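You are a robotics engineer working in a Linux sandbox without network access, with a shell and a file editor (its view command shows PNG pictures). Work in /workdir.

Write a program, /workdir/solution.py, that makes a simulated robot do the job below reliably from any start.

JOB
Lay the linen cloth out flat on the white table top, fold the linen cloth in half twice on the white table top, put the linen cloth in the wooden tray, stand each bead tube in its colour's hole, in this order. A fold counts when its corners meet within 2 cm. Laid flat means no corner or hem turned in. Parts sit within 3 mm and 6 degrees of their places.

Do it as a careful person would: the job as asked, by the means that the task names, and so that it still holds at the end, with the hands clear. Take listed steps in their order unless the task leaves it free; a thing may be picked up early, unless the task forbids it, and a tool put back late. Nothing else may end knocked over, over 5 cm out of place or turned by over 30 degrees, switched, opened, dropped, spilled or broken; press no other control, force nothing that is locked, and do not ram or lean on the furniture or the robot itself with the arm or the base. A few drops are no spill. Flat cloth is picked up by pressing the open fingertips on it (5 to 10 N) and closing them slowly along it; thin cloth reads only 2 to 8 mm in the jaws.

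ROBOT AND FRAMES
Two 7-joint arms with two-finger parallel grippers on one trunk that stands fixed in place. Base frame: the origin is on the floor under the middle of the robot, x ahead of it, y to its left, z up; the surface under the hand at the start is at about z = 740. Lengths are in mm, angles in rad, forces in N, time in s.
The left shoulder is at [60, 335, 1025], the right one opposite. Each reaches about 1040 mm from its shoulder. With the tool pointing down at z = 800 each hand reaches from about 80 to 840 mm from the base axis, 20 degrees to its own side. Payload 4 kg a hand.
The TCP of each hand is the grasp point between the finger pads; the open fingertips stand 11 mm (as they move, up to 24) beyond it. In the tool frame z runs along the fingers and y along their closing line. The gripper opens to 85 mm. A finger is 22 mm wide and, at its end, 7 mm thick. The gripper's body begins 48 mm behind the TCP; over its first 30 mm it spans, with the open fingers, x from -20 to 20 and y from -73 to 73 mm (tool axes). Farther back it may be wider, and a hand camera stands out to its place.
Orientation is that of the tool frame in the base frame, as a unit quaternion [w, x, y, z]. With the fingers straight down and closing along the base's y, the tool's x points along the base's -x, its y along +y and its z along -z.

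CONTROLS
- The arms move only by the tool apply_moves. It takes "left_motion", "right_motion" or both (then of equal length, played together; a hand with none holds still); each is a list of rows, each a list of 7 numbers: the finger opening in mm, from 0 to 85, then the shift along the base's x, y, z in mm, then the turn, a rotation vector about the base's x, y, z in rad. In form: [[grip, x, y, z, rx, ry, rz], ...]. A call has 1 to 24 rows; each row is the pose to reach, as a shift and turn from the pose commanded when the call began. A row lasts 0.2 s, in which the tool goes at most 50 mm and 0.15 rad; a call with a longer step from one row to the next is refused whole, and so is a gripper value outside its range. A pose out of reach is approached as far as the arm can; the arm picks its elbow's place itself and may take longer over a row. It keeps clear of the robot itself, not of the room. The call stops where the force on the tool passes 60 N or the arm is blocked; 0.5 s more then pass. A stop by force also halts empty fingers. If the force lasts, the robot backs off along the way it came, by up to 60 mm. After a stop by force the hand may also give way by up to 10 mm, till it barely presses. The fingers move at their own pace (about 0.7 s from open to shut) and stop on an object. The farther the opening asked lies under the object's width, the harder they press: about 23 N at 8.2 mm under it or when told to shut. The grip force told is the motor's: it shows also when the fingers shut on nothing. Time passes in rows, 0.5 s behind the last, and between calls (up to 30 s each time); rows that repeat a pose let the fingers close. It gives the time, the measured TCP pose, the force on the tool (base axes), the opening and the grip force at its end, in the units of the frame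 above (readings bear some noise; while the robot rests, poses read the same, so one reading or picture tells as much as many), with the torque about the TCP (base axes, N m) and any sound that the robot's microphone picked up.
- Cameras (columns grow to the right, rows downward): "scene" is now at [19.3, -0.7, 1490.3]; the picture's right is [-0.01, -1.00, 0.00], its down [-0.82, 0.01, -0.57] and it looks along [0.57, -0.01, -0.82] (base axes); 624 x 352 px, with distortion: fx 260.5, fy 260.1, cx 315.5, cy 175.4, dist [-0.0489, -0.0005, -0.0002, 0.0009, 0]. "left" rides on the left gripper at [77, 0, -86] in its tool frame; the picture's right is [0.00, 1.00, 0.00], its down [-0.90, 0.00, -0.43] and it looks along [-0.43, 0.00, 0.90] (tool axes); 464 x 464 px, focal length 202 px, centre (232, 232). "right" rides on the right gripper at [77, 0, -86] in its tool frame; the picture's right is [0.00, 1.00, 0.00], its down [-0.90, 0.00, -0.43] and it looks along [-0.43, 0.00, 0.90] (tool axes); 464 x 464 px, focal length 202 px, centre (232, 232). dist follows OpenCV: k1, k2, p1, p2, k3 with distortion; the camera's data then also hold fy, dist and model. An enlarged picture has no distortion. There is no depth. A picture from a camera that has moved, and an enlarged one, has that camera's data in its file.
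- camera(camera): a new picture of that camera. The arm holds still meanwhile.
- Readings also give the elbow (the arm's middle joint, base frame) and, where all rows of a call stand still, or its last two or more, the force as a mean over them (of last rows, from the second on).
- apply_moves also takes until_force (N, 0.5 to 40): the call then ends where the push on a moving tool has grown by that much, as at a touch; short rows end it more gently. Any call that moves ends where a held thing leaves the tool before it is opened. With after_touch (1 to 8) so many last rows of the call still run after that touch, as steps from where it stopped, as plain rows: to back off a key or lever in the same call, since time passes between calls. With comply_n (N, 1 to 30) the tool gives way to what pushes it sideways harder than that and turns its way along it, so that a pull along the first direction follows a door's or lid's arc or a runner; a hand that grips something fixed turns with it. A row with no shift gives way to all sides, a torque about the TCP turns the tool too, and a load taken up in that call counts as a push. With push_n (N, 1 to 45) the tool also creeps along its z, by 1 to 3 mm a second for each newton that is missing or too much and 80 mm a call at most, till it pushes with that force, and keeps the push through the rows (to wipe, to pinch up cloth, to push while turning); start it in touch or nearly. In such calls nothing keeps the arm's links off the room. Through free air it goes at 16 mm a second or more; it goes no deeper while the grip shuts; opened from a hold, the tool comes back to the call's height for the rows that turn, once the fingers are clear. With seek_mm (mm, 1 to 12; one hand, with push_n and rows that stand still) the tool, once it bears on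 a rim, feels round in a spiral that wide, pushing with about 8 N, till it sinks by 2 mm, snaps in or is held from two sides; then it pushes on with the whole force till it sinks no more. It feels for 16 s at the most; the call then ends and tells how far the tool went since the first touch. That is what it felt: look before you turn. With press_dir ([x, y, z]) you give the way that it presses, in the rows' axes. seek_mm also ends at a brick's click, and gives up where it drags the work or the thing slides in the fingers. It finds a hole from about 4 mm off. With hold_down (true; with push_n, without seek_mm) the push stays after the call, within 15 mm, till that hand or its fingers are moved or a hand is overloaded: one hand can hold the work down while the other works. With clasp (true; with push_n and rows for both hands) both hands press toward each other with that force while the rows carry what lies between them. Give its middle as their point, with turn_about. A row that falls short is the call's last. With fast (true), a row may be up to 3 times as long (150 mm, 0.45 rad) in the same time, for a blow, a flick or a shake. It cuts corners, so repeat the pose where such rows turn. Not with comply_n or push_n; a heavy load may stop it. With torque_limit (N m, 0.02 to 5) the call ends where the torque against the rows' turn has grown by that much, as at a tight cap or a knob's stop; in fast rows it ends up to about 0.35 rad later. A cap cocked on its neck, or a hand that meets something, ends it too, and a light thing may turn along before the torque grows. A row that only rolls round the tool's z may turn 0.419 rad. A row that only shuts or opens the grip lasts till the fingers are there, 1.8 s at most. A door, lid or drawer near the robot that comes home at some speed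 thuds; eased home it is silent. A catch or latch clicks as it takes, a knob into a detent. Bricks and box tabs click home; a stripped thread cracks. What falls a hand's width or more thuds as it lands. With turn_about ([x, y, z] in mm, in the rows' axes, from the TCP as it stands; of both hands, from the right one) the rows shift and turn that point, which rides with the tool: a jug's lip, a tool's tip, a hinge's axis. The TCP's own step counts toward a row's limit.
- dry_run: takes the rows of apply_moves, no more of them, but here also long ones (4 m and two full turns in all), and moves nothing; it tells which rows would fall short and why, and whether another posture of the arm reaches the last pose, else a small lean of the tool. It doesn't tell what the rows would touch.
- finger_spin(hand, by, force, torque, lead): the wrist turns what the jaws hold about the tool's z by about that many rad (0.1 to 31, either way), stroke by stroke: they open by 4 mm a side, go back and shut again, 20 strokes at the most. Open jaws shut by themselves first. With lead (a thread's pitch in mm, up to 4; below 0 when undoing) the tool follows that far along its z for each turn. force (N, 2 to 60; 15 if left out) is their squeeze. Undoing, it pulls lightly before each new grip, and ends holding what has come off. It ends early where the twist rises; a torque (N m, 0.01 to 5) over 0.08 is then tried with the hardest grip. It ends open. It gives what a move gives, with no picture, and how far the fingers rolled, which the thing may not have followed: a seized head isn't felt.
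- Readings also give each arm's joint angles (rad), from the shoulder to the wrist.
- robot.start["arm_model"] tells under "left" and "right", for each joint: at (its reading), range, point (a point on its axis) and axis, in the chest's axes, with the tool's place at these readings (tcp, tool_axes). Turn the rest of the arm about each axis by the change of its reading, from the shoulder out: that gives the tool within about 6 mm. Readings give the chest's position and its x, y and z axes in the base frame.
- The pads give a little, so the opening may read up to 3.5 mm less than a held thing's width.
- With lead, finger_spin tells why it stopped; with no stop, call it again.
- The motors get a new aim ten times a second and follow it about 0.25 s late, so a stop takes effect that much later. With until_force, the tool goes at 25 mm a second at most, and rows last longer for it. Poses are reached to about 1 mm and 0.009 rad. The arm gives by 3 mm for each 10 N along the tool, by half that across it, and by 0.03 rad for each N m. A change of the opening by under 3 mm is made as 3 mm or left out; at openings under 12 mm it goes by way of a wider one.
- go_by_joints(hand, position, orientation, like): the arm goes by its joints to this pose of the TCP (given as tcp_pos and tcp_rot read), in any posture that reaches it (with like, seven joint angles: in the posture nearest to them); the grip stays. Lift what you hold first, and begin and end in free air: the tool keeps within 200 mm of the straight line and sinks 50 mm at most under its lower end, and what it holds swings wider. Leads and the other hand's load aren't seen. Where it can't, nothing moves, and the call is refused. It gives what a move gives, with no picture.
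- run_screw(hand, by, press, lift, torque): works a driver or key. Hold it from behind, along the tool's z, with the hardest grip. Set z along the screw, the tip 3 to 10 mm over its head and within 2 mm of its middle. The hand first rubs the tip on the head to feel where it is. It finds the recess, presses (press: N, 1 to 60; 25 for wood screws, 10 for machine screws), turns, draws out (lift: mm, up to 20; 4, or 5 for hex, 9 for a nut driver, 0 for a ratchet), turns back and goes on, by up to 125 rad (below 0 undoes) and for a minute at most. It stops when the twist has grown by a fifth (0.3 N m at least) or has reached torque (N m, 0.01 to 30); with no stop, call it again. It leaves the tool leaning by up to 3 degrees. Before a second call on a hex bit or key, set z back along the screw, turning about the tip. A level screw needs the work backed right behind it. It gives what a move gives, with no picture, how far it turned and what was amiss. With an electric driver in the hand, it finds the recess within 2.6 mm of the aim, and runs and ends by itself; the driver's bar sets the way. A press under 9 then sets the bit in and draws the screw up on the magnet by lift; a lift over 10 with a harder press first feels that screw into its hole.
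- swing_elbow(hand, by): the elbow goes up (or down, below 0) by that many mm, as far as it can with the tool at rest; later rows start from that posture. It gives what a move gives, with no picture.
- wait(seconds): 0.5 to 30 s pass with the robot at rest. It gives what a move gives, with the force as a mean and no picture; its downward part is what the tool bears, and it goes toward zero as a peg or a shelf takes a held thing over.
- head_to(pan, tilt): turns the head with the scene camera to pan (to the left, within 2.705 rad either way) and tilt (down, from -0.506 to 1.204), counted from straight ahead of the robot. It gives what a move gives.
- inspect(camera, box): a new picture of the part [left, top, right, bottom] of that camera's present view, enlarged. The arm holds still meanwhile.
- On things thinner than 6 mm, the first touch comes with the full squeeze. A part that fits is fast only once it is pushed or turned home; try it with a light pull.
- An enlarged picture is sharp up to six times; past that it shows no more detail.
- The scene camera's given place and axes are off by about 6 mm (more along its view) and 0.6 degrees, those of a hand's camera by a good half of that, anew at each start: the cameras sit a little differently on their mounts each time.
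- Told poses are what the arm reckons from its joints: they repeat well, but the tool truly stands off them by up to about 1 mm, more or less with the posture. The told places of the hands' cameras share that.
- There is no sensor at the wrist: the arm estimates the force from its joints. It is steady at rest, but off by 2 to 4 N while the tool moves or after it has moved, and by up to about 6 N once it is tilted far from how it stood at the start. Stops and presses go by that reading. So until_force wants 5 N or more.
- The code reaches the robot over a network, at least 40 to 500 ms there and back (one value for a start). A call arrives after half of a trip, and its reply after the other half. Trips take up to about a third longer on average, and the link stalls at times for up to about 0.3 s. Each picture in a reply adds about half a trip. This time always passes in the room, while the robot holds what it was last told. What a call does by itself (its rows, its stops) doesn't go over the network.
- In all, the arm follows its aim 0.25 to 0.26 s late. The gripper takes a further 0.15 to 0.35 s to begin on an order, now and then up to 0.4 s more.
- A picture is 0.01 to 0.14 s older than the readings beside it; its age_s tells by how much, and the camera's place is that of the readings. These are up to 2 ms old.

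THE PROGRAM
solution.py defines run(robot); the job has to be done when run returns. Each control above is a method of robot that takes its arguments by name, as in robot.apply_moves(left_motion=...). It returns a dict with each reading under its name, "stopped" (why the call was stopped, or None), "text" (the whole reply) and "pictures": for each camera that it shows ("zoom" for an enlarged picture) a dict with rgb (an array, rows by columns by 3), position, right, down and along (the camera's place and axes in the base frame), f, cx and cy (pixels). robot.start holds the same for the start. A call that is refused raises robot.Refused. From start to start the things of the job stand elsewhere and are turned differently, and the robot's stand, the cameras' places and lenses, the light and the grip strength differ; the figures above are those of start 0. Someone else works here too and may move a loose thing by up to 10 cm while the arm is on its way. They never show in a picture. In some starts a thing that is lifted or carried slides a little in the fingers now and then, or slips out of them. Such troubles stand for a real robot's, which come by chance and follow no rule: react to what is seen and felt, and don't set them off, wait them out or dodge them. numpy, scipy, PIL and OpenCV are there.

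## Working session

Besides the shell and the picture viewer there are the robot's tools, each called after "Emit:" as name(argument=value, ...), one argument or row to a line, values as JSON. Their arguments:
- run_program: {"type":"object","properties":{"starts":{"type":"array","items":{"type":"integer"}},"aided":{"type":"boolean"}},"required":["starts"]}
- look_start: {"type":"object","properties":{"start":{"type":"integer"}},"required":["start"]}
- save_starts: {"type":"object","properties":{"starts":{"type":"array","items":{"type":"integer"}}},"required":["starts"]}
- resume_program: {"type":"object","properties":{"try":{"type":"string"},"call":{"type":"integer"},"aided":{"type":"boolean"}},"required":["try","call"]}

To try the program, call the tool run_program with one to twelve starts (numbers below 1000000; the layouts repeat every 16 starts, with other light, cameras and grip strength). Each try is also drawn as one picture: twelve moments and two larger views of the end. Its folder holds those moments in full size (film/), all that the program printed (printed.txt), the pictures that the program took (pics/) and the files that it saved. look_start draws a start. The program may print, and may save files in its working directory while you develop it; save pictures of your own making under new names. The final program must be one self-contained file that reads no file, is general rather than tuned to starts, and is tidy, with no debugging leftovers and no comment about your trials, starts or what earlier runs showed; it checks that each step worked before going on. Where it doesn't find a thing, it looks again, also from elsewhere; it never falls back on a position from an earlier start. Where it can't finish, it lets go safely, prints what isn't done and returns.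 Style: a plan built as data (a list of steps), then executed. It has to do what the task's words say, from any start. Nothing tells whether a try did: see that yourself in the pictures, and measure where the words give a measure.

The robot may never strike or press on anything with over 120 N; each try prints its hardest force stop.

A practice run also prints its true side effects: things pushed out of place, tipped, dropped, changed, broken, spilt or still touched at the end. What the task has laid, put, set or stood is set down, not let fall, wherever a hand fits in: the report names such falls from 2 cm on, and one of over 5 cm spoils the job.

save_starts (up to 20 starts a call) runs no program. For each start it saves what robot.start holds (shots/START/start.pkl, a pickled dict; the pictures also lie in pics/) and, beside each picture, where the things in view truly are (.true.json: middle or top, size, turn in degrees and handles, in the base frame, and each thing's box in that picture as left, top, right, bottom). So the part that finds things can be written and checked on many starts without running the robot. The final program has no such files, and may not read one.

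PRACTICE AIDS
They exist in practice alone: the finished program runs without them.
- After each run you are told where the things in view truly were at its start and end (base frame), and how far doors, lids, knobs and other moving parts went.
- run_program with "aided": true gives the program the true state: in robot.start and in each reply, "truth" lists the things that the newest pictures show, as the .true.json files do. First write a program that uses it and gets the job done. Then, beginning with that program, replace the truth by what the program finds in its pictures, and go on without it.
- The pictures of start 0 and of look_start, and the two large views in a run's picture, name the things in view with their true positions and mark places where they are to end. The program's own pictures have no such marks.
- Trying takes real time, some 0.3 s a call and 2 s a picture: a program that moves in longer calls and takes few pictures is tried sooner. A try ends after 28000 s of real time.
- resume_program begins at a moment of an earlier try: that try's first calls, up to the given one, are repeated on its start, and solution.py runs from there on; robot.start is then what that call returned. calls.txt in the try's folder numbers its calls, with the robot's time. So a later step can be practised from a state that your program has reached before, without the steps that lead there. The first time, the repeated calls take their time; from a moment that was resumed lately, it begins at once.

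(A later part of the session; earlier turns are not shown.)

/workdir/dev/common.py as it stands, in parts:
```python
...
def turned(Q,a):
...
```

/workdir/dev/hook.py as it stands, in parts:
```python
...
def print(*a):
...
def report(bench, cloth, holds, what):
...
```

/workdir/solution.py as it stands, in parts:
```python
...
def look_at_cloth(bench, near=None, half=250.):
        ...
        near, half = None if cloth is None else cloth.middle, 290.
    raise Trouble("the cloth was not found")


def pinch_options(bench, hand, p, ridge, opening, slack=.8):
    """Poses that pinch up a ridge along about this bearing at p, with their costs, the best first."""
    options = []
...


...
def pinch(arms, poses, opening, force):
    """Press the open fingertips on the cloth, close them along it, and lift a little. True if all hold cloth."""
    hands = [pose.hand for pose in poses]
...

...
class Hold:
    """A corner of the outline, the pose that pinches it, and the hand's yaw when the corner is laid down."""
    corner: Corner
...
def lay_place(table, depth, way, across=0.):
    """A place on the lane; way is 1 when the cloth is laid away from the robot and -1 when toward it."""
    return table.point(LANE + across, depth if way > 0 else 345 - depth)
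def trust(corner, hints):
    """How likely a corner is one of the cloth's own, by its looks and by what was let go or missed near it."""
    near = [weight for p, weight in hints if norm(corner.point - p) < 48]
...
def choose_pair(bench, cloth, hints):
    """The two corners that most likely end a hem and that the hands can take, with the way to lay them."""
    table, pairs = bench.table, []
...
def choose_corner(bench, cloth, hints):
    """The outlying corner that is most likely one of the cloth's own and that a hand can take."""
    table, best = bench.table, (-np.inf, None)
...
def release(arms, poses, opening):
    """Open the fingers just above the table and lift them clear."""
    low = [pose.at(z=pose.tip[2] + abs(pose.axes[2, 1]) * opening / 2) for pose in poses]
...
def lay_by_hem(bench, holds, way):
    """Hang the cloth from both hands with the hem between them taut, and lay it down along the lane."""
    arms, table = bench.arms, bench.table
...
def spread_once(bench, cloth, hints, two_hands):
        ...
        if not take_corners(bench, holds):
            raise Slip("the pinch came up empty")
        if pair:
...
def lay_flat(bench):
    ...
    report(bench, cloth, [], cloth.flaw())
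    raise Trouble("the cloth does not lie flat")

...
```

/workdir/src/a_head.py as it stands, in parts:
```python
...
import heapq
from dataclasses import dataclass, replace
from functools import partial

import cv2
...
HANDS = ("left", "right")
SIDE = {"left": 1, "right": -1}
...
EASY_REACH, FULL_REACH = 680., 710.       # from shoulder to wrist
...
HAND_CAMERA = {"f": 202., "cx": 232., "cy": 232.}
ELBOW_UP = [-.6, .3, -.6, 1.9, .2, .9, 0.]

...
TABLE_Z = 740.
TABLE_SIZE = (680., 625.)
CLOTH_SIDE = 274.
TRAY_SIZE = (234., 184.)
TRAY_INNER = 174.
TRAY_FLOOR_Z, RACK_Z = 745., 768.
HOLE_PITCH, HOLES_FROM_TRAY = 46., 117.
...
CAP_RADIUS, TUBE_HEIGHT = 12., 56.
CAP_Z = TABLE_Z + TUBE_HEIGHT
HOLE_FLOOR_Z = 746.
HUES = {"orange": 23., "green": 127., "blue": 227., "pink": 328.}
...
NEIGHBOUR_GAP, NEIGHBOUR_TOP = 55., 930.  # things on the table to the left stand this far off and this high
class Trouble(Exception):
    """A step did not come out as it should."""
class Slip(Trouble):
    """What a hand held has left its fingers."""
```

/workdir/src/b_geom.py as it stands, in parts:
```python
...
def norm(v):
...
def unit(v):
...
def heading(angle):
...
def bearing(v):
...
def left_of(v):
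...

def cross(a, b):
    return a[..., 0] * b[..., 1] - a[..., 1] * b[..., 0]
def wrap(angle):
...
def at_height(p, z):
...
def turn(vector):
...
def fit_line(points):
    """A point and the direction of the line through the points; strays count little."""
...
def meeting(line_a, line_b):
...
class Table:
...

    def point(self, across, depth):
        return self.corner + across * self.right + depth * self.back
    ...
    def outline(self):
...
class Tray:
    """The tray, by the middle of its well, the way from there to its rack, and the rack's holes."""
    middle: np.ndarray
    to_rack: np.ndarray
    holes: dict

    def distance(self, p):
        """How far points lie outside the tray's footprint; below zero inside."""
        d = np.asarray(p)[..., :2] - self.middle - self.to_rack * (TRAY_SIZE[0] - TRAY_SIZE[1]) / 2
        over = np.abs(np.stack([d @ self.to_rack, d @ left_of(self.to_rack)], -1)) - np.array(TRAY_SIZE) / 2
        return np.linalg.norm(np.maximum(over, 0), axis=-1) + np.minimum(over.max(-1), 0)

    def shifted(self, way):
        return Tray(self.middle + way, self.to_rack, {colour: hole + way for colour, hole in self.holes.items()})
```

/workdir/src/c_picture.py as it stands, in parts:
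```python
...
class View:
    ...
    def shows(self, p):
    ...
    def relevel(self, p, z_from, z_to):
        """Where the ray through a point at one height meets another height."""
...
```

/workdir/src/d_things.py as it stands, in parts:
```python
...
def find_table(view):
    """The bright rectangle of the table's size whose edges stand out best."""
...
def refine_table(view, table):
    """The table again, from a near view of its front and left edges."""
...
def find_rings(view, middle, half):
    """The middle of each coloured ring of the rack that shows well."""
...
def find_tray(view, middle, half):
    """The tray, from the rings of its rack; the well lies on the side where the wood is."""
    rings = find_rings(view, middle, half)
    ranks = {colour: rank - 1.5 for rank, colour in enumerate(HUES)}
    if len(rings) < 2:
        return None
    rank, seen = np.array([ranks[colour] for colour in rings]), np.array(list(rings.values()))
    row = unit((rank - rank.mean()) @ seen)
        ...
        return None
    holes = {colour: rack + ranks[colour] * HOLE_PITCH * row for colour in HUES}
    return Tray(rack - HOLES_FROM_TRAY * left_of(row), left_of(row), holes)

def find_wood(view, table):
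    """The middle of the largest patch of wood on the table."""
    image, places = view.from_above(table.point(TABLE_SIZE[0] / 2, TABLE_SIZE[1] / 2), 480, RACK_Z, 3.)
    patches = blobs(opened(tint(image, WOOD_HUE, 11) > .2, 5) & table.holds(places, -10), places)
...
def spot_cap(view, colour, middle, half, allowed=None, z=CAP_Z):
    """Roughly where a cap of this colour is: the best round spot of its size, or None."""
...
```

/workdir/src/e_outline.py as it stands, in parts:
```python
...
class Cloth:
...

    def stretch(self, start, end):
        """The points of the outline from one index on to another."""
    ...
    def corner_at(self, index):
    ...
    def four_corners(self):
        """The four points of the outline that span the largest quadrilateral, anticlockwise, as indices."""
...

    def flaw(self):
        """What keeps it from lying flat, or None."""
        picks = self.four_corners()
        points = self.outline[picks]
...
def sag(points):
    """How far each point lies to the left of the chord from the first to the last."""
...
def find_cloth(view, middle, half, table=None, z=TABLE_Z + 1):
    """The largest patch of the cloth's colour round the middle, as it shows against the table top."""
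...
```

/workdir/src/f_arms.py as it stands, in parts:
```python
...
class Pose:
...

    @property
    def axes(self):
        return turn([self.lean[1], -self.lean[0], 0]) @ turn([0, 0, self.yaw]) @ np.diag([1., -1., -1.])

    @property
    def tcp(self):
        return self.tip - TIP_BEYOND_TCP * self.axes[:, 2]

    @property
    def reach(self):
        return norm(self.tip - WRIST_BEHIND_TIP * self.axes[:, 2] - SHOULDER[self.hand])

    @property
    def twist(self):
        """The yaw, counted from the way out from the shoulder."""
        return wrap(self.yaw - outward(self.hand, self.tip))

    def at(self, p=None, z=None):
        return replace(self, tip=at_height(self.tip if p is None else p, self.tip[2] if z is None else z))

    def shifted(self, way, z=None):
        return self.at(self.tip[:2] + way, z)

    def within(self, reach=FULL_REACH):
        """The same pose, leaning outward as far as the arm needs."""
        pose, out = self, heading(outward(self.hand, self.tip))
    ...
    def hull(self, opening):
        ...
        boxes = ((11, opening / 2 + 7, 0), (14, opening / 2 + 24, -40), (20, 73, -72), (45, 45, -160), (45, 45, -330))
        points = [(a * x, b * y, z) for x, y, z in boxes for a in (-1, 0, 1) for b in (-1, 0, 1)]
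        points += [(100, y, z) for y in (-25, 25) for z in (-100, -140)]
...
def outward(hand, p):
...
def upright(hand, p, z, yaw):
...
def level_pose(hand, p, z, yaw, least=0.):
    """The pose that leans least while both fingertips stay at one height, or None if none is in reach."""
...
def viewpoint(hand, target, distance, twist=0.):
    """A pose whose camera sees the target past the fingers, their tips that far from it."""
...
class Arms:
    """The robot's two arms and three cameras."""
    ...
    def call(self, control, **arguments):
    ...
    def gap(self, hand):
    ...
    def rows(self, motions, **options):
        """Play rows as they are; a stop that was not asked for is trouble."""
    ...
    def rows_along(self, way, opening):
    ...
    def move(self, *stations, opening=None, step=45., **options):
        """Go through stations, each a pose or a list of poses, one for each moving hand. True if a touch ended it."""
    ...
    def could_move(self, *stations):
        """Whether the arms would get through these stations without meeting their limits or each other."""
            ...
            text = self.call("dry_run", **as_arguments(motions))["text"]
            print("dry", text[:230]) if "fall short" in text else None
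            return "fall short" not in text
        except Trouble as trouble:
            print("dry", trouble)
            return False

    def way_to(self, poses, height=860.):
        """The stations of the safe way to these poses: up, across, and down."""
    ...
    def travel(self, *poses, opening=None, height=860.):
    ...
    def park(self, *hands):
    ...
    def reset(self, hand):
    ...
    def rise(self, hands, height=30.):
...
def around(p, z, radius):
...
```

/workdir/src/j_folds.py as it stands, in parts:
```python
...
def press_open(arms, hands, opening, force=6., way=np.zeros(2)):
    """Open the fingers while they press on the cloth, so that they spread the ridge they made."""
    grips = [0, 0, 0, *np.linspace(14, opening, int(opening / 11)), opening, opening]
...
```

View /tmp/lay.png

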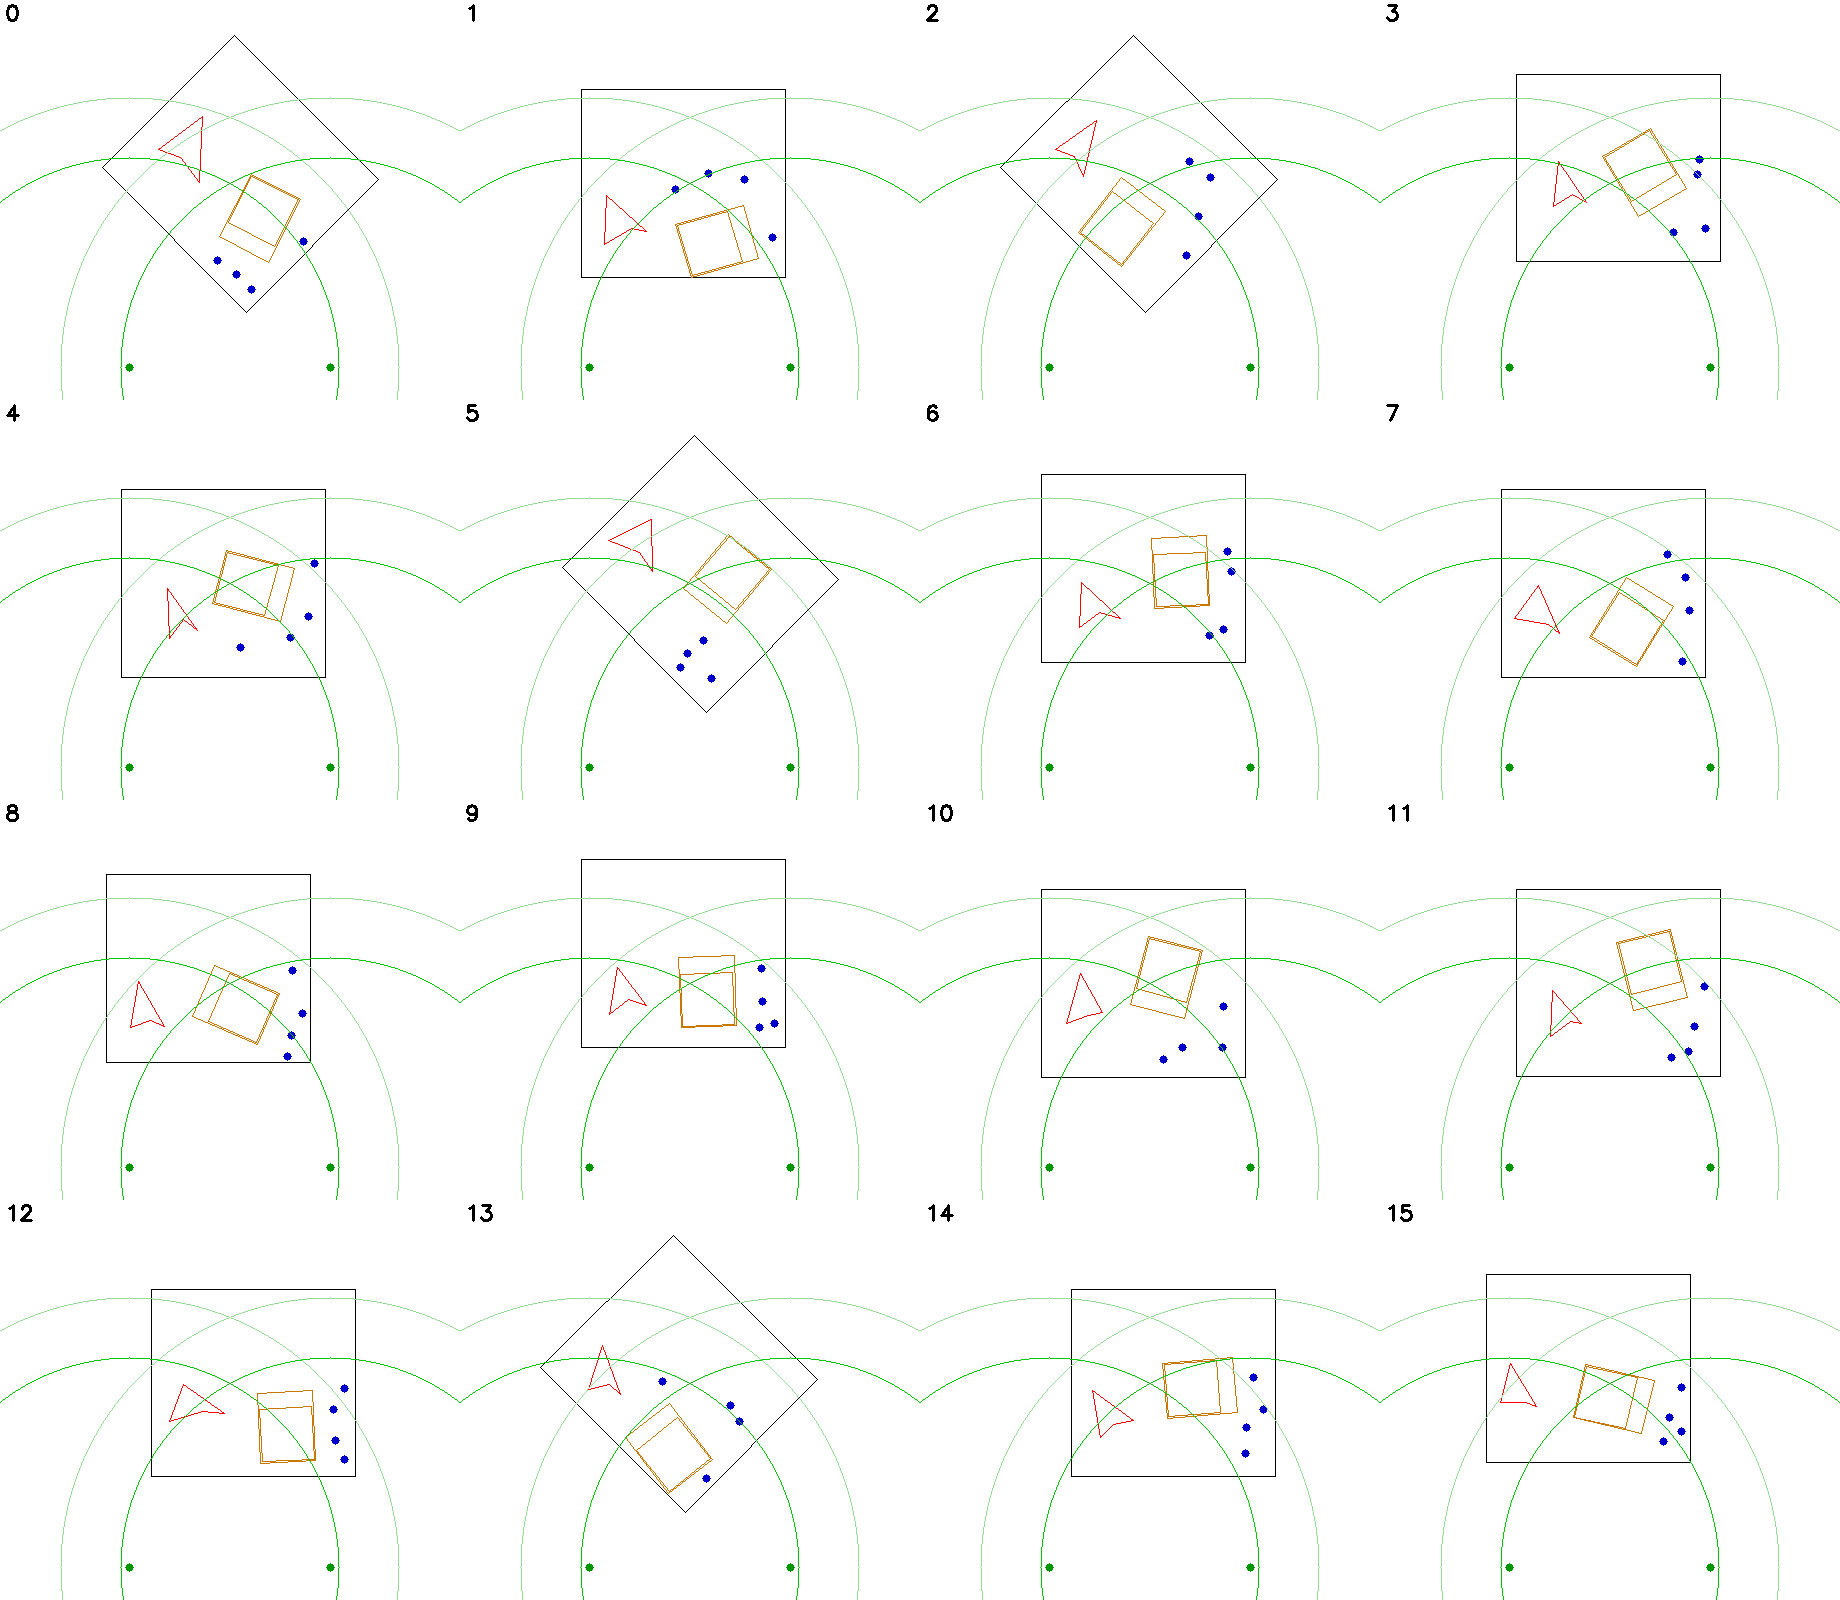

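View /tmp/a.png

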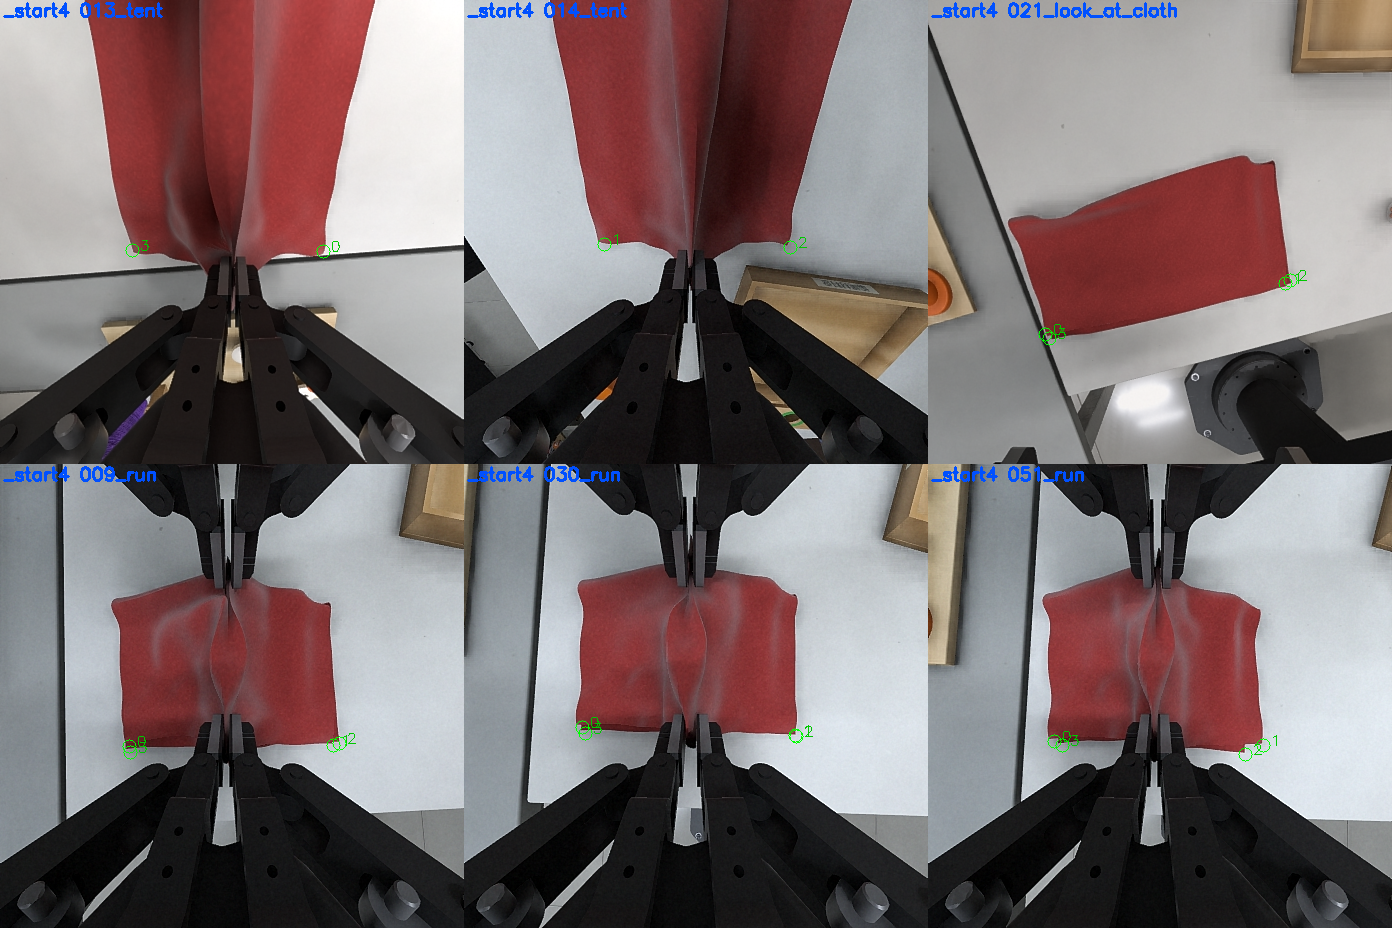

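```bash
cd /workdir && cp -r src /tmp/src_v1 && python3 - <<'EOF'
import re
def sub(f,a,b,n=1):
    s=open(f).read(); assert s.count(a)>=1,(f,a); open(f,'w').write(s.replace(a,b) if n==0 else s.replace(a,b,n))
sub('src/a_head.py','''from dataclasses import dataclass, replace
from functools import partial
''','''from collections import Counter
from dataclasses import dataclass, replace
from functools import partial
from typing import Callable
''')
sub('src/a_head.py','CLOTH_SIDE = 274.','CLOTH_SIDE = 276.')
sub('src/a_head.py','''    """What a hand held has left its fingers."""
''','''    """What a hand held has left its fingers."""


class Spoiled(Trouble):
    """The cloth no longer lies as the steps so far should have left it."""
''')
sub('src/b_geom.py','''def cross(a, b):''','''def turned(v, angle):
    return np.cos(angle) * v + np.sin(angle) * np.stack([-v[..., 1], v[..., 0]], -1)


def cross(a, b):''')
sub('src/b_geom.py','''    def point(self, across, depth):''','''    @property
    def middle(self):
        return self.point(TABLE_SIZE[0] / 2, TABLE_SIZE[1] / 2)

    def point(self, across, depth):''')
sub('src/b_geom.py','''    def distance(self, p):
        """How far points lie outside the tray's footprint; below zero inside."""
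        d = np.asarray(p)[..., :2] - self.middle - self.to_rack * (TRAY_SIZE[0] - TRAY_SIZE[1]) / 2
        over = np.abs(np.stack([d @ self.to_rack, d @ left_of(self.to_rack)], -1)) - np.array(TRAY_SIZE) / 2
        return np.linalg.norm(np.maximum(over, 0), axis=-1) + np.minimum(over.max(-1), 0)

    def shifted(self, way):
        return Tray(self.middle + way, self.to_rack, {colour: hole + way for colour, hole in self.holes.items()})
''','''    @property
    def rack(self):
        return self.middle + HOLES_FROM_TRAY * self.to_rack

    def hole(self, colour):
        return self.rack - rank_of(colour) * HOLE_PITCH * left_of(self.to_rack)

    def place(self, p):
        d = np.asarray(p)[..., :2] - self.middle
        return np.stack([d @ self.to_rack, d @ left_of(self.to_rack)], -1)

    def distance(self, p):
        """How far points lie outside the tray's footprint; below zero inside."""
        over = np.abs(self.place(p) - [(TRAY_SIZE[0] - TRAY_SIZE[1]) / 2, 0]) - np.array(TRAY_SIZE) / 2
        return np.linalg.norm(np.maximum(over, 0), axis=-1) + np.minimum(over.max(-1), 0)

    def inside(self, p):
        """How far points lie inside the well's walls; below zero outside."""
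        return TRAY_INNER / 2 - np.abs(self.place(p)).max(-1)


def rank_of(colour):
    """The place of a colour's hole in the rack's row, in pitches from its middle."""
    return list(HUES).index(colour) - 1.5
''')
sub('src/b_geom.py','''    """The tray, by the middle of its well, the way from there to its rack, and the rack's holes."""
    middle: np.ndarray
    to_rack: np.ndarray
    holes: dict
''','''    """The tray, by the middle of its well and the way from there to its rack."""
    middle: np.ndarray
    to_rack: np.ndarray
''')
sub('src/d_things.py','''    """The tray, from the rings of its rack; the well lies on the side where the wood is."""
    rings = find_rings(view, middle, half)
    ranks = {colour: rank - 1.5 for rank, colour in enumerate(HUES)}
    if len(rings) < 2:
        return None
    rank, seen = np.array([ranks[colour] for colour in rings]), np.array(list(rings.values()))''','''    """The tray, from the row of rings on its rack."""
    rings = find_rings(view, middle, half)
    if len(rings) < 2:
        return None
    rank, seen = np.array([rank_of(colour) for colour in rings]), np.array(list(rings.values()))''')
sub('src/d_things.py','''    holes = {colour: rack + ranks[colour] * HOLE_PITCH * row for colour in HUES}
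    return Tray(rack - HOLES_FROM_TRAY * left_of(row), left_of(row), holes)''','''    return Tray(rack - HOLES_FROM_TRAY * left_of(row), left_of(row))''')
sub('src/d_things.py','table.point(TABLE_SIZE[0] / 2, TABLE_SIZE[1] / 2)','table.middle')
sub('src/e_outline.py','''    def flaw(self):
        """What keeps it from lying flat, or None."""
''','''    def is_open(self):
        """Whether all four of its own corners lie out, however wavy it is between them."""
        picks = self.four_corners()
        sides = np.linalg.norm(self.outline[picks] - self.outline[np.roll(picks, 1)], axis=1)
        return self.area > .72 * CLOTH_SIDE ** 2 and sides.min() > 220 and sides.max() < CLOTH_SIDE + 20 \\
            and all(corner.blunt < 7 and 45 < corner.angle < 115 for corner in map(self.corner_at, picks))

    def frame(self, way):
        """Where the lines of its four sides meet, facing this way: near left, near right, far right, far left."""
        picks = self.four_corners()
        sides = [self.stretch(picks[k], picks[(k + 1) % 4]) for k in range(4)]
        if min(map(len, sides)) < 30:
            raise Spoiled("the cloth does not show four sides")
        lines = [fit_line(side[len(side) // 12:-len(side) // 12]) for side in sides]
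        near = int(np.argmax([left_of(direction) @ way for _, direction in lines]))
        return np.array([meeting(lines[(near + k - 1) % 4], lines[(near + k) % 4]) for k in range(4)])

    def flaw(self):
        """What keeps it from lying flat, or None."""
''')
sub('src/f_arms.py','''            print("dry", text[:230]) if "fall short" in text else None
            return "fall short" not in text
        except Trouble as trouble:
            print("dry", trouble)
            return False''','''            print("dry", text[:230]) if "fall short" in text else None  #D
            return "fall short" not in text
        except Trouble:
            return False''')
sub('src/f_arms.py','for a in (-1, 0, 1) for b in (-1, 0, 1)]','for a in (-1, 0, 1) for b in (-1, -.5, 0, .5, 1)]')
sub('src/f_arms.py','''    def within(self, reach=FULL_REACH):''','''    def swung(self, angle):
        """The same pose, turned about the upright through its fingertips."""
        return replace(self, yaw=self.yaw + angle, lean=turned(self.lean, angle))

    def within(self, reach=FULL_REACH):''')
EOF
cat > src/g_bench.py <<'EOF'
# ---------------------------------------------------------------- keeping track of the bench

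class Bench:
    """The arms, and where the things were last seen."""

    def __init__(self, robot):
        self.arms = Arms(robot)
        self.table = None
        self.tray = None
        self.tubes = {}
        self.placed = set()
        self.cloth = None           # as last seen, if nothing has touched it since
        self.to_fold = None         # the way from the cloth's open side to its last fold
        self.setbacks = Counter()

    def top_at(self, points, margin):
        """The height of what stands at or near these points, the cloth aside."""
        top = np.where(self.table.place(points)[..., 0] < margin - NEIGHBOUR_GAP, NEIGHBOUR_TOP, 0.)
        top = np.maximum(top, RACK_Z * (self.tray.distance(points) < margin) * (self.tray.inside(points) < margin))
        for tube in self.tubes.values():
            height = CAP_Z + (HOLE_FLOOR_Z - TABLE_Z) * (self.tray.distance(tube) < 0)
            top = np.maximum(top, height * (np.linalg.norm(points[..., :2] - tube, axis=-1) < CAP_RADIUS + margin))
        return top

    def has_room(self, pose, opening, margin=6.):
        hull = pose.hull(opening)
        return bool(np.all(hull[:, 2] > self.top_at(hull, margin) + 4))

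    def free_width(self, depth=400.):
        """How wide the lane is: the strip along the table's left edge that the tray leaves free, to this depth."""
        across = np.arange(0., 360., 2.)
        taken = self.tray.distance(self.table.point(across[:, None, None], np.arange(0., depth, 4.)[:, None])) < 0
        return across[taken.any(1)].min(initial=360.)

    def lane(self):
        """From the table's left edge to the middle of the lane."""
        return float(np.clip(self.free_width() / 2, CLOTH_SIDE / 2 + 6, 170))

    def search(self, find):
        """Apply find to the head's view of the table and, till it finds something, to views from the hands."""
        self.arms.park()
        found = find(self.arms.close_view("scene", np.vstack([at_height(self.table.outline(), z) for z in (700, 830)])))
        for hand, across, depth in (("right", 480, 160), ("right", 480, 420), ("left", 180, 160), ("left", 180, 420)):
            if found is not None:
                break
            self.arms.travel(viewpoint(hand, at_height(self.table.point(across, depth), TABLE_Z), 280), opening=85)
            found = find(self.arms.view(hand))
            self.arms.park(hand)
        return found

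    def tray_in(self, view):
        return find_tray(view, self.table.middle, 440)

    def tube_in(self, view, colour):
        """Roughly where the tube of this colour stands on the table, its ring on the rack aside."""
        ring = view.relevel(self.tray.hole(colour), RACK_Z, CAP_Z)

        def allowed(places):
            return self.table.holds(places, -10) & (np.linalg.norm(places - ring, axis=-1) > 30) \
                & (self.tray.distance(places) > -15)
        return spot_cap(view, colour, self.table.middle, 440, allowed)

    def look_over(self):
        """Find the tray again, and such tubes as show; gives the view."""
        def find(view):
            tray = self.tray_in(view)
            if tray is None and (wood := find_wood(view, self.table)) is not None:
                tray = find_tray(self.arms.close_view(view.camera, around(wood, RACK_Z, 170)), wood, 170)
            if tray is None:
                return None
            self.tray = tray
            seen = {colour: tray.hole(colour) if colour in self.placed else self.tube_in(view, colour) for colour in HUES}
            self.tubes = {colour: tube for colour, tube in seen.items() if tube is not None}
            return view
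        view = self.search(find)
        if view is None:
            raise Trouble("the tray was not found")
        return view


def find_the_table(bench):
    arms = bench.arms
    for hand in HANDS:
        arms.reset(hand)
    for head in (None, (0., .85), (.35, .95), (-.35, .95)):
        if head:
            arms.call("head_to", pan=head[0], tilt=head[1])
        bench.table = find_table(arms.view("scene"))
        if bench.table:
            return
    raise Trouble("the white table top was not found")


def sight_rings(bench, camera):
    """The rays to the rings of the rack, in the camera's own axes, each with its view and its ring's rank."""
    view = bench.arms.close_view(camera, around(bench.tray.rack, RACK_Z, 125))
    rings = find_rings(view, bench.tray.rack, 135)
    if len(rings) < 2:
        raise Trouble("the rings did not show")
    return [(view, rank_of(colour), (at_height(p, RACK_Z) - view.position) @ view.axes) for colour, p in rings.items()]


def ring_misses(sightings, mount, rack, row):
    """By how much the rays miss their rings, if the camera sits like this on its mount and the rack lies like this."""
    misses = []
    for view, rank, ray in sightings:
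        eye, way = view.position + view.axes @ mount[:3], view.axes @ turn(mount[3:]) @ ray
        misses += list(eye[:2] + way[:2] * (RACK_Z - eye[2]) / way[2] - rack - rank * HOLE_PITCH * heading(row))
    return np.array(misses)


def calibrate_hand_camera(bench, hand):
    """Find how the hand's camera truly sits on its mount, from three views of the rack's rings."""
    arms, sightings = bench.arms, []
    arms.mounts[hand] = np.zeros(6)
    bench.look_over()
    for twist, distance in ((-1.3, 130), (0., 270), (1.3, 130)):
        arms.travel(viewpoint(hand, at_height(bench.tray.rack, RACK_Z), distance, twist), opening=85, height=0.)
        sightings += sight_rings(bench, hand)
    fit = least_squares(lambda x: np.append(ring_misses(sightings, x[:6], x[6:8], x[8]) / .3, x[:6] / HAND_MOUNT_DOUBT),
                        [0, 0, 0, 0, 0, 0, *bench.tray.rack, bearing(-left_of(bench.tray.to_rack))], loss="soft_l1")
    if np.percentile(np.abs(fit.fun[:-6]), 75) > 3:
        raise Trouble("the views of the rings do not agree")
    arms.mounts[hand] = fit.x[:6]


def calibrate_head_camera(bench):
    """Find how the head's camera truly sits, from the rings as it and the right hand's camera see them."""
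    arms = bench.arms
    arms.mounts["scene"] = np.zeros(6)
    arms.travel(viewpoint("right", at_height(bench.tray.rack, RACK_Z), 150), opening=85, height=0.)
    tray = bench.tray_in(arms.close_view("right", around(bench.tray.rack, RACK_Z, 125)))
    bench.look_over()
    if tray is None or norm(tray.rack - bench.tray.rack) > 45:
        raise Trouble("the cameras do not agree about the tray")
    sightings, row = sight_rings(bench, "scene"), bearing(-left_of(tray.to_rack))
    arms.mounts["scene"] = least_squares(lambda x: np.append(ring_misses(sightings, x, tray.rack, row), x / HEAD_MOUNT_DOUBT),
                                         np.zeros(6)).x
    bench.tray = tray


def measure_table(bench):
    """Find the table's near left corner more exactly, with the left hand's camera."""
    arms, table = bench.arms, bench.table
    arms.park("right")
    arms.travel(viewpoint("left", at_height(table.point(130, 130), TABLE_Z), 280), opening=85)
    bench.table = refine_table(arms.view("left"), table)


EOF
python3 - <<'EOF'
f='/workdir/src/a_head.py'; s=open(f).read()
s=s.replace('''ELBOW_UP =''','''HAND_MOUNT_DOUBT = np.array([2.5, 2.5, 5., .005, .005, .005])      # how far a camera's told place and axes may be off
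HEAD_MOUNT_DOUBT = np.array([5., 5., 9., .009, .009, .009])
ELBOW_UP =''')
open(f,'w').write(s)
EOF
cat > src/h_handle.py <<'EOF'
# ---------------------------------------------------------------- looking at the cloth and taking hold of it

DOWN = [0, 0, -1]
CORNER_LAY = ((20, 400), (50, 350), (170, 230), (290, 110), (360, 35), (400, 12))       # depth and height of the hand


def look_at_cloth(bench):
    """The cloth, from as straight above as the left hand gets; the tray and the tubes are found again with it."""
    arms, table = bench.arms, bench.table

    def find(view):
        return find_cloth(view, table.middle, 520, table)

    cloth = find(bench.look_over()) or bench.search(find)
    for margin in (45, 110):
        if cloth is None:
            break
        middle, half = cloth.middle, min(np.linalg.norm(cloth.outline - cloth.middle, axis=1).max() + margin, 300)
        arms.travel(viewpoint("left", at_height(middle, TABLE_Z), min(1.2 * half, 280)), opening=85)
        view = arms.close_view("left", around(middle, TABLE_Z, half))
        cloth = find_cloth(view, middle, half + 60, table)
        if cloth and np.all(view.shows(at_height(cloth.outline + (cloth.outline - cloth.middle) / 25, TABLE_Z))):
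            bench.cloth = cloth
            report(bench, cloth)  #D
            return cloth
    raise Trouble("the cloth was not found")


def pinch_options(bench, hand, p, ridge, opening, slack=.8, z=TABLE_Z):
    """Poses that pinch up a ridge along about this bearing at p, with their costs, the best first."""
    options = []
    for off in np.arange(-slack, slack + .01, .1):
        for yaw in (ridge + off, ridge + off + np.pi):
            pose = level_pose(hand, p, z, yaw)
            if pose and abs(pose.twist) < 2.35 and bench.has_room(pose, opening):
                options.append((abs(off) + 1.5 * norm(pose.lean) + .1 * abs(pose.twist), pose))
    return sorted(options, key=lambda option: option[0])


def apart(left, right, opening):
    return np.linalg.norm(left.hull(opening)[:, None] - right.hull(opening), axis=-1).min() > 42


def hover(pose, height=55.):
    return pose.at(z=pose.tip[2] + height)


def skim(pose):
    """The pose with its lowest edge just above the cloth."""
    return hover(pose, 8 + 11 * np.sin(norm(pose.lean)))


def pinch(bench, poses, opening, force):
    """Press the open fingertips on the cloth, close them along it, and lift a little. True if all hold cloth."""
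    arms, hands = bench.arms, [pose.hand for pose in poses]
    bench.cloth = None
    arms.move(*[[hover(pose) for pose in poses]] * 2, [skim(pose) for pose in poses], opening=opening)
    openings = [opening] * 4 + list(np.arange(opening - 10, 11, -10)) + [0, 0]
    arms.rows({hand: [[grip, 0, 0, 0, 0, 0, 0] for grip in openings] for hand in hands}, push_n=force, press_dir=DOWN)
    arms.rise(hands)
    print("pinched", [(hand, arms.gap(hand)) for hand in hands])  #D
    return all(holds_cloth(arms, hand) for hand in hands)


def holds_cloth(arms, hand):
    return arms.opening[hand] == 0 and arms.gap(hand) > 1.


def release(arms, poses, opening):
    """Open the fingers just above the table and lift them clear."""
    arms.move(*[[hover(pose, abs(pose.axes[2, 1]) * opening / 2) for pose in poses]] * 4, opening=opening)
    arms.rise([pose.hand for pose in poses], 40)


def press_open(arms, hands, opening, way=np.zeros(2)):
    """Open the fingers while they press on the cloth, so that they spread the ridge they made."""
    grips = [0, 0, 0, *np.linspace(14, opening, int(opening / 11)), opening, opening]
    arms.rows({hand: [[grip, *(way * grip / 2), 0, 0, 0, 0] for grip in grips] for hand in hands}, push_n=6, press_dir=DOWN)
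    arms.rise(hands, 50)


def wipe(bench, *stations, step=6.):
    """Press the shut fingers on the cloth at the first station and draw it along through the others."""
    arms, hands = bench.arms, [pose.hand for pose in stations[0]]
    bench.cloth = None
    arms.park(*(hand for hand in HANDS if hand not in hands)) if len(hands) < 2 else None
    arms.move(*arms.way_to([hover(pose) for pose in stations[0]], 820.), [skim(pose) for pose in stations[0]], opening=0)
    way = [stations[0]] * 4
    for station in stations[1:]:
        way += poses_between(way[-1], station, step, .14)
    for first in range(0, len(way) - 1, 24):
        arms.rows(arms.rows_along(way[first:first + 25], 0), push_n=4, press_dir=DOWN)
    arms.rise(hands, 50)


def stroke(bench, p, way, z=TABLE_Z):
    """Smooth the cloth with one hand's shut fingers, from p along a way."""
    options = [(cost + (hand == "right"), pose) for hand in HANDS
               for cost, pose in pinch_options(bench, hand, p, bearing(way) + np.pi / 2, 0, 1.5, z)
               if bench.has_room(pose.shifted(way), 0, 3.) and pose.shifted(way).reach < FULL_REACH + 10]
    if options:
        pose = min(options, key=lambda option: option[0])[1]
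        print("  stroke", pose.hand, bench.table.place(p), round(norm(way)))  #D
        wipe(bench, [pose], [pose.shifted(way)])


def lay_by_one_hand(bench, hand, yaw=None):
    """Hang the cloth from one hand and lay it down along the lane, so that its lowest corner comes free."""
    arms, now = bench.arms, bench.arms.pose(hand)
    places = [(bench.table.point(bench.lane(), depth), TABLE_Z + height) for depth, height in CORNER_LAY]
    yaw = outward(hand, places[-1][0]) + np.clip(now.twist, -2, 2) if yaw is None else yaw
    stations = [upright(hand, p, z, yaw).within(700) for p, z in places]
    arms.move(now.at(z=stations[0].tip[2]).within(), stations[0], stations[0], step=40)
    arms.move(*stations[1:], step=28)
    release(arms, stations[-1:], 46)


def set_cloth_down(bench):
    """Lay whatever cloth the hands still hold on the lane."""
    arms, table = bench.arms, bench.table
    poses = [arms.pose(hand) for hand in HANDS if holds_cloth(arms, hand)]
    if not poses:
        return
    middle = np.mean([pose.tip for pose in poses], 0)
    if middle[2] < TABLE_Z + 60 and table.holds(middle, 30):
        release(arms, poses, 46)
    elif len(poses) == 1:
        arms.park(*(hand for hand in HANDS if hand != poses[0].hand))
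        lay_by_one_hand(bench, poses[0].hand)
    else:
        low = [pose.shifted(table.point(bench.lane(), 280) - middle[:2], TABLE_Z + 25).within() for pose in poses]
        arms.move([pose.at(z=max(middle[2], TABLE_Z + 100)).within() for pose in poses], low, step=30)
        release(arms, low, 46)


EOF
cat > src/i_flat.py <<'EOF'
# ---------------------------------------------------------------- laying the cloth flat

CORNER_DEPTH, CORNER_OPENING = 28., 46.
HEM_SPAN = CLOTH_SIDE - 62.
HEM_LAY = ((0, 290), (30, 250), (130, 160), (220, 70), (270, 25), (300, 10))       # depth and height of the hands
FLAT_ROUNDS = 16


@dataclass
class Hold:
    """A corner of the outline, the pose that pinches it, and the hand's yaw when the corner is laid down."""
    corner: Corner
    pose: Pose
    final_yaw: float


def pinch_place(table, corner):
    """Where to pinch a corner: a little way in, or farther if it hangs over the table's edge."""
    places = (corner.point + (CORNER_DEPTH + more - min(corner.blunt, 8)) * corner.inward for more in range(0, 61, 10))
    return next((p for p in places if table.holds(p, 14)), None)


def hold_options(bench, hand, corner, final_place, final_inward):
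    options = []
    p = pinch_place(bench.table, corner)
    for cost, pose in () if p is None else pinch_options(bench, hand, p, bearing(corner.inward), CORNER_OPENING):
        final = upright(hand, final_place, TABLE_Z + 10, pose.yaw + bearing(final_inward) - bearing(corner.inward)).within()
        if abs(final.twist) < 2.4 and bench.has_room(final, CORNER_OPENING):
            options.append((cost + .1 * abs(final.twist - pose.twist), Hold(corner, pose, final.yaw)))
    return options[:16:2]


def lay_place(bench, depth, way, across=0.):
    """A place on the lane; way is 1 when the cloth is laid away from the robot and -1 when toward it."""
    return bench.table.point(bench.lane() + across, depth if way > 0 else 345 - depth)


def trust(corner, hints):
    """How likely a corner is one of the cloth's own, by its looks and by what was let go or missed near it."""
    near = [weight for p, weight in hints if norm(corner.point - p) < 50]
    return max([corner.likeness, *near]) + min([0., *near])


def hem_worth(cloth, first, second, hints):
    """How likely two corners end one hem; the two that were laid last are worth less."""
    length = norm(second.point - first.point)
    crooked = np.abs(sag(cloth.stretch(first.index, second.index))).max()
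    trusts = trust(first, hints), trust(second, hints)
    hem = np.exp(-((length - CLOTH_SIDE + 8) / 28) ** 2 - (crooked / 35) ** 2) * max(trusts)
    across = min(trusts) * (length > CLOTH_SIDE + 12)
    again = all(any(norm(corner.point - p) < 50 and weight > 0 for p, weight in hints) for corner in (first, second))
    return sum(trusts) + 1.2 * hem - 1.2 * across - 1.1 * again + min(length, 260) / 260 - crooked / 150


def choose_pair(bench, cloth, hints):
    """The two corners that most likely end a hem and that the hands can take, with the way to lay them."""
    table, choices = bench.table, []
    pairs = [(hem_worth(cloth, first, second, hints), first, second) for first in cloth.corners for second in cloth.corners
             if 135 < norm(second.point - first.point) < 335]
    for worth, first, second in sorted(pairs, key=lambda pair: -pair[0])[:10]:
        for way, corners in ((1, (second, first)), (-1, (first, second))):
            swing = abs(wrap(bearing(way * table.back) - bearing(-left_of(second.point - first.point))))
            if swing > 2.1 or worth < .6:
                continue
            lefts, rights = (hold_options(bench, hand, corner, lay_place(bench, 300, way, -SIDE[hand] * HEM_SPAN / 2),
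                                          SIDE[hand] * table.right - way * table.back) for hand, corner in zip(HANDS, corners))
            options = sorted(((a + b, [left, right]) for a, left in lefts for b, right in rights), key=lambda option: option[0])
            for cost, holds in options:
                if apart(holds[0].pose, holds[1].pose, CORNER_OPENING):
                    choices.append((worth - .15 * swing - .15 * cost - .05 * (way < 0), holds, way))
                    break
    for value, holds, way in sorted(choices, key=lambda choice: -choice[0])[:4]:
        if value > .6 and bench.arms.could_move(*bench.arms.way_to([skim(hold.pose) for hold in holds])):
            return holds, way
    return None


def choose_corner(bench, cloth, hints):
    """The outlying corner that is most likely one of the cloth's own and that a hand can take."""
    best = (-np.inf, None)
    for corner in cloth.corners + [cloth.corner_at(index) for index in cloth.four_corners()]:
        worth = trust(corner, hints) + .3 * np.exp(-corner.blunt / 4) + norm(corner.point - cloth.middle) / 150
        for hand in HANDS:
            for cost, hold in hold_options(bench, hand, corner, lay_place(bench, 400, 1), -bench.table.back):
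                value = worth - .2 * cost - .1 * (hand == "right")
                if value > best[0]:
                    best = (value, hold)
    return best[1]


def take_corners(bench, holds):
    """Look at each corner closely and pinch it; a hand that comes up empty tries again, farther in."""
    arms, poses = bench.arms, []
    arms.park(*(hand for hand in HANDS if hand != holds[0].pose.hand)) if len(holds) < 2 else None
    arms.travel(*(replace(hold.pose, tip=hold.pose.tip - hold.pose.axes @ [25, 0, 100]) for hold in holds), opening=60)
    for hold in holds:
        pose, corner = hold.pose, hold.corner
        near = find_cloth(arms.close_view(pose.hand, around(corner.point, TABLE_Z, 90)), corner.point, 110)
        again = min(near.corners, key=lambda other: norm(other.point - corner.point), default=None) if near else None
        if again and norm(again.point - corner.point) < 25 and pinch_place(bench.table, again) is not None:
            pose = pose.at(pinch_place(bench.table, again))
        elif near is None or not near.covers(pose.tip):
            raise Slip("the corner is not where it was")
        poses.append(pose)
    if not pinch(bench, poses, CORNER_OPENING, 9):
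        deeper = [pose.shifted(12 * hold.corner.inward) for pose, hold in zip(poses, holds) if not holds_cloth(arms, pose.hand)]
        if not pinch(bench, deeper, CORNER_OPENING + 8, 10):
            raise Slip("the pinch came up empty")


def lay_by_hem(bench, holds, way):
    """Hang the cloth from both hands with the hem between them taut, and lay it down along the lane."""
    arms = bench.arms

    def hands_at(depth, height, span):
        return [upright(hand, lay_place(bench, depth, way, -SIDE[hand] * span / 2), TABLE_Z + height, hold.final_yaw).within(700)
                for hand, hold in zip(HANDS, holds)]

    left, right = map(arms.pose, HANDS)
    span, middle, along = norm(left.tip - right.tip), (left.tip + right.tip)[:2] / 2, unit((left.tip - right.tip)[:2])
    slack = max(min(span, HEM_SPAN) - 30, min(span, 150))
    arms.move([pose.at(middle + SIDE[pose.hand] * along * min(span, slack + 15) / 2, TABLE_Z + 210).within() for pose in (left, right)],
              hands_at(*HEM_LAY[0], max(slack, 150)), step=40)
    arms.move(hands_at(*HEM_LAY[0], HEM_SPAN), step=8, until_force=5)
    span = norm(arms.pose("left").tip - arms.pose("right").tip)
    print("span", round(span), [arms.gap(hand) for hand in HANDS])  #D
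    stations = [hands_at(depth, height, span) for depth, height in HEM_LAY[1:]]
    arms.move(*stations, step=25)
    release(arms, stations[-1], CORNER_OPENING)


def shake_out(bench, cloth):
    """Pinch up a little of the top layer well inside the outline, and lay the cloth down anew from there."""
    options = []
    for p in cloth.middle + 22 * (np.mgrid[-5:6, -5:6].reshape(2, -1).T):
        depth = cloth.depth_of(p)
        if depth > 20 and bench.table.holds(p, 25):
            z = TRAY_FLOOR_Z + 12 if bench.tray.inside(p) > 0 else TABLE_Z + 6
            options += [(cost - min(depth, 40) / 20 - norm(p - cloth.middle) / 150, pose) for hand in HANDS
                        for cost, pose in pinch_options(bench, hand, p, outward(hand, p), 30, 0., z)]
    if not options:
        raise Trouble("no part of the cloth is in reach")
    pose = min(options, key=lambda option: option[0])[1]
    print("  ACT shake", pose.hand, bench.table.place(pose.tip))  #D
    bench.arms.park(*(hand for hand in HANDS if hand != pose.hand))
    bench.arms.travel(hover(pose), opening=30)
    if pinch(bench, [pose], 30, 6) or pinch(bench, [pose], 50, 9):
        lay_by_one_hand(bench, pose.hand)


def spread_once(bench, cloth, hints, hands):
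    """One lay: by two corners, by one, or from inside, as far as they offer. Gives the hints for the next."""
    arms = bench.arms
    pair = choose_pair(bench, cloth, hints) if hands > 1 else None
    holds = pair[0] if pair else [choose_corner(bench, cloth, hints) if hands else None]
    try:
        if holds[0] is None:
            shake_out(bench, cloth)
            return []
        report(bench, cloth, holds, pair and pair[1])  #D
        take_corners(bench, holds)
        if pair:
            lay_by_hem(bench, *pair)
        else:
            lay_by_one_hand(bench, holds[0].pose.hand, holds[0].final_yaw)
    except Trouble as trouble:
        print("TROUBLE", trouble)  #D
        missed = [(hold.corner.point, -.4) for hold in holds if hold and not holds_cloth(arms, hold.pose.hand)]
        recover(bench)
        return hints + missed
    return [(arms.pose(hold.pose.hand).tip[:2], .85 * trust(hold.corner, hints)) for hold in holds]


def square_for(bench, corners):
    """Where four corners belong: on the nearest square of the cloth's size that fits on the lane."""
    places = bench.table.place(corners)
    middle = places.mean(0)
    spokes = np.arctan2(*(places - middle).T[::-1]) - np.pi / 4
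    skew = np.angle(np.exp(4j * spokes).sum()) / 4
    spokes = np.round((spokes - skew) / (np.pi / 2)) * np.pi / 2 + np.pi / 4
    width = bench.free_width(middle[1] + 160)
    skew = np.clip(skew, *np.array([-1, 1]) * np.clip((width - 16) / CLOTH_SIDE - 1, 0, .15))
    half = CLOTH_SIDE / 2 * (np.cos(skew) + abs(np.sin(skew)))
    middle = np.maximum(np.minimum(middle, (width - half - 8, 215)), (half + 7, half + 12))
    return bench.table.point(*(middle + CLOTH_SIDE / np.sqrt(2) * heading(spokes + skew).T).T[..., None])


def smooth(bench, cloth):
    """Draw each corner of the open cloth out to its place. False if that is too far."""
    corners = [cloth.corner_at(index) for index in cloth.four_corners()]
    points = np.array([corner.point for corner in corners])
    square = square_for(bench, points)
    if np.linalg.norm(square - points, axis=1).max() > 75:
        return False
    strokes = []
    for corner, aim in zip(corners, square):
        out, way = unit(aim - square.mean(0)), aim - corner.point
        if way @ out > 3 or way @ out > -4 and (corner.angle < 80 or corner.blunt > 4):
            strokes.append((way @ out, corner.point + 30 * corner.inward, way + (5 + max(abs(cross(way, out)) / 2 - way @ out, 0)) * out))
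    for _, p, way in sorted(strokes, key=lambda item: -item[0]):
        stroke(bench, p, way)
    return bool(strokes)


def lies_on_lane(bench, cloth):
    return np.all(bench.table.holds(cloth.outline, -3)) and bench.tray.distance(cloth.outline).min() > -3


def lay_flat(bench):
    hints, best, idle, smoothed = [], 0., 0, 0
    for _ in range(FLAT_ROUNDS):
        cloth = look_at_cloth(bench)
        if clear_lane(bench):
            cloth = look_at_cloth(bench)
        if cloth.flaw() is None and lies_on_lane(bench, cloth) and first_ridge(bench, cloth):
            return
        if smoothed < 3 and cloth.is_open() and smooth(bench, cloth):
            smoothed += 1
            continue
        share = cloth.area / CLOTH_SIDE ** 2
        idle, best, smoothed = 0 if share > min(best + .06, .66) else idle + 1, max(best, share), 0
        hands = 2 if idle < 2 else 1 if idle == 2 else 0
        hints = spread_once(bench, cloth, hints, hands)
        if not hands:
            best = 0.
    raise Trouble("the cloth does not lie flat")


EOF
python3 - <<'EOF'
f='/workdir/src/e_outline.py'; s=open(f).read()
s=s.replace('''    def stretch(self, start, end):''','''    def depth_of(self, p):
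        """How far a point lies inside the outline; below zero outside."""
        return cv2.pointPolygonTest(self.outline.astype(np.float32), (float(p[0]), float(p[1])), True)

    def stretch(self, start, end):''')
open(f,'w').write(s)
f='/workdir/src/i_flat.py'; s=open(f).read()
s=s.replace("not near.covers(pose.tip)","near.depth_of(pose.tip) < 0")
open(f,'w').write(s)
EOF
```

```text
(no output)
```

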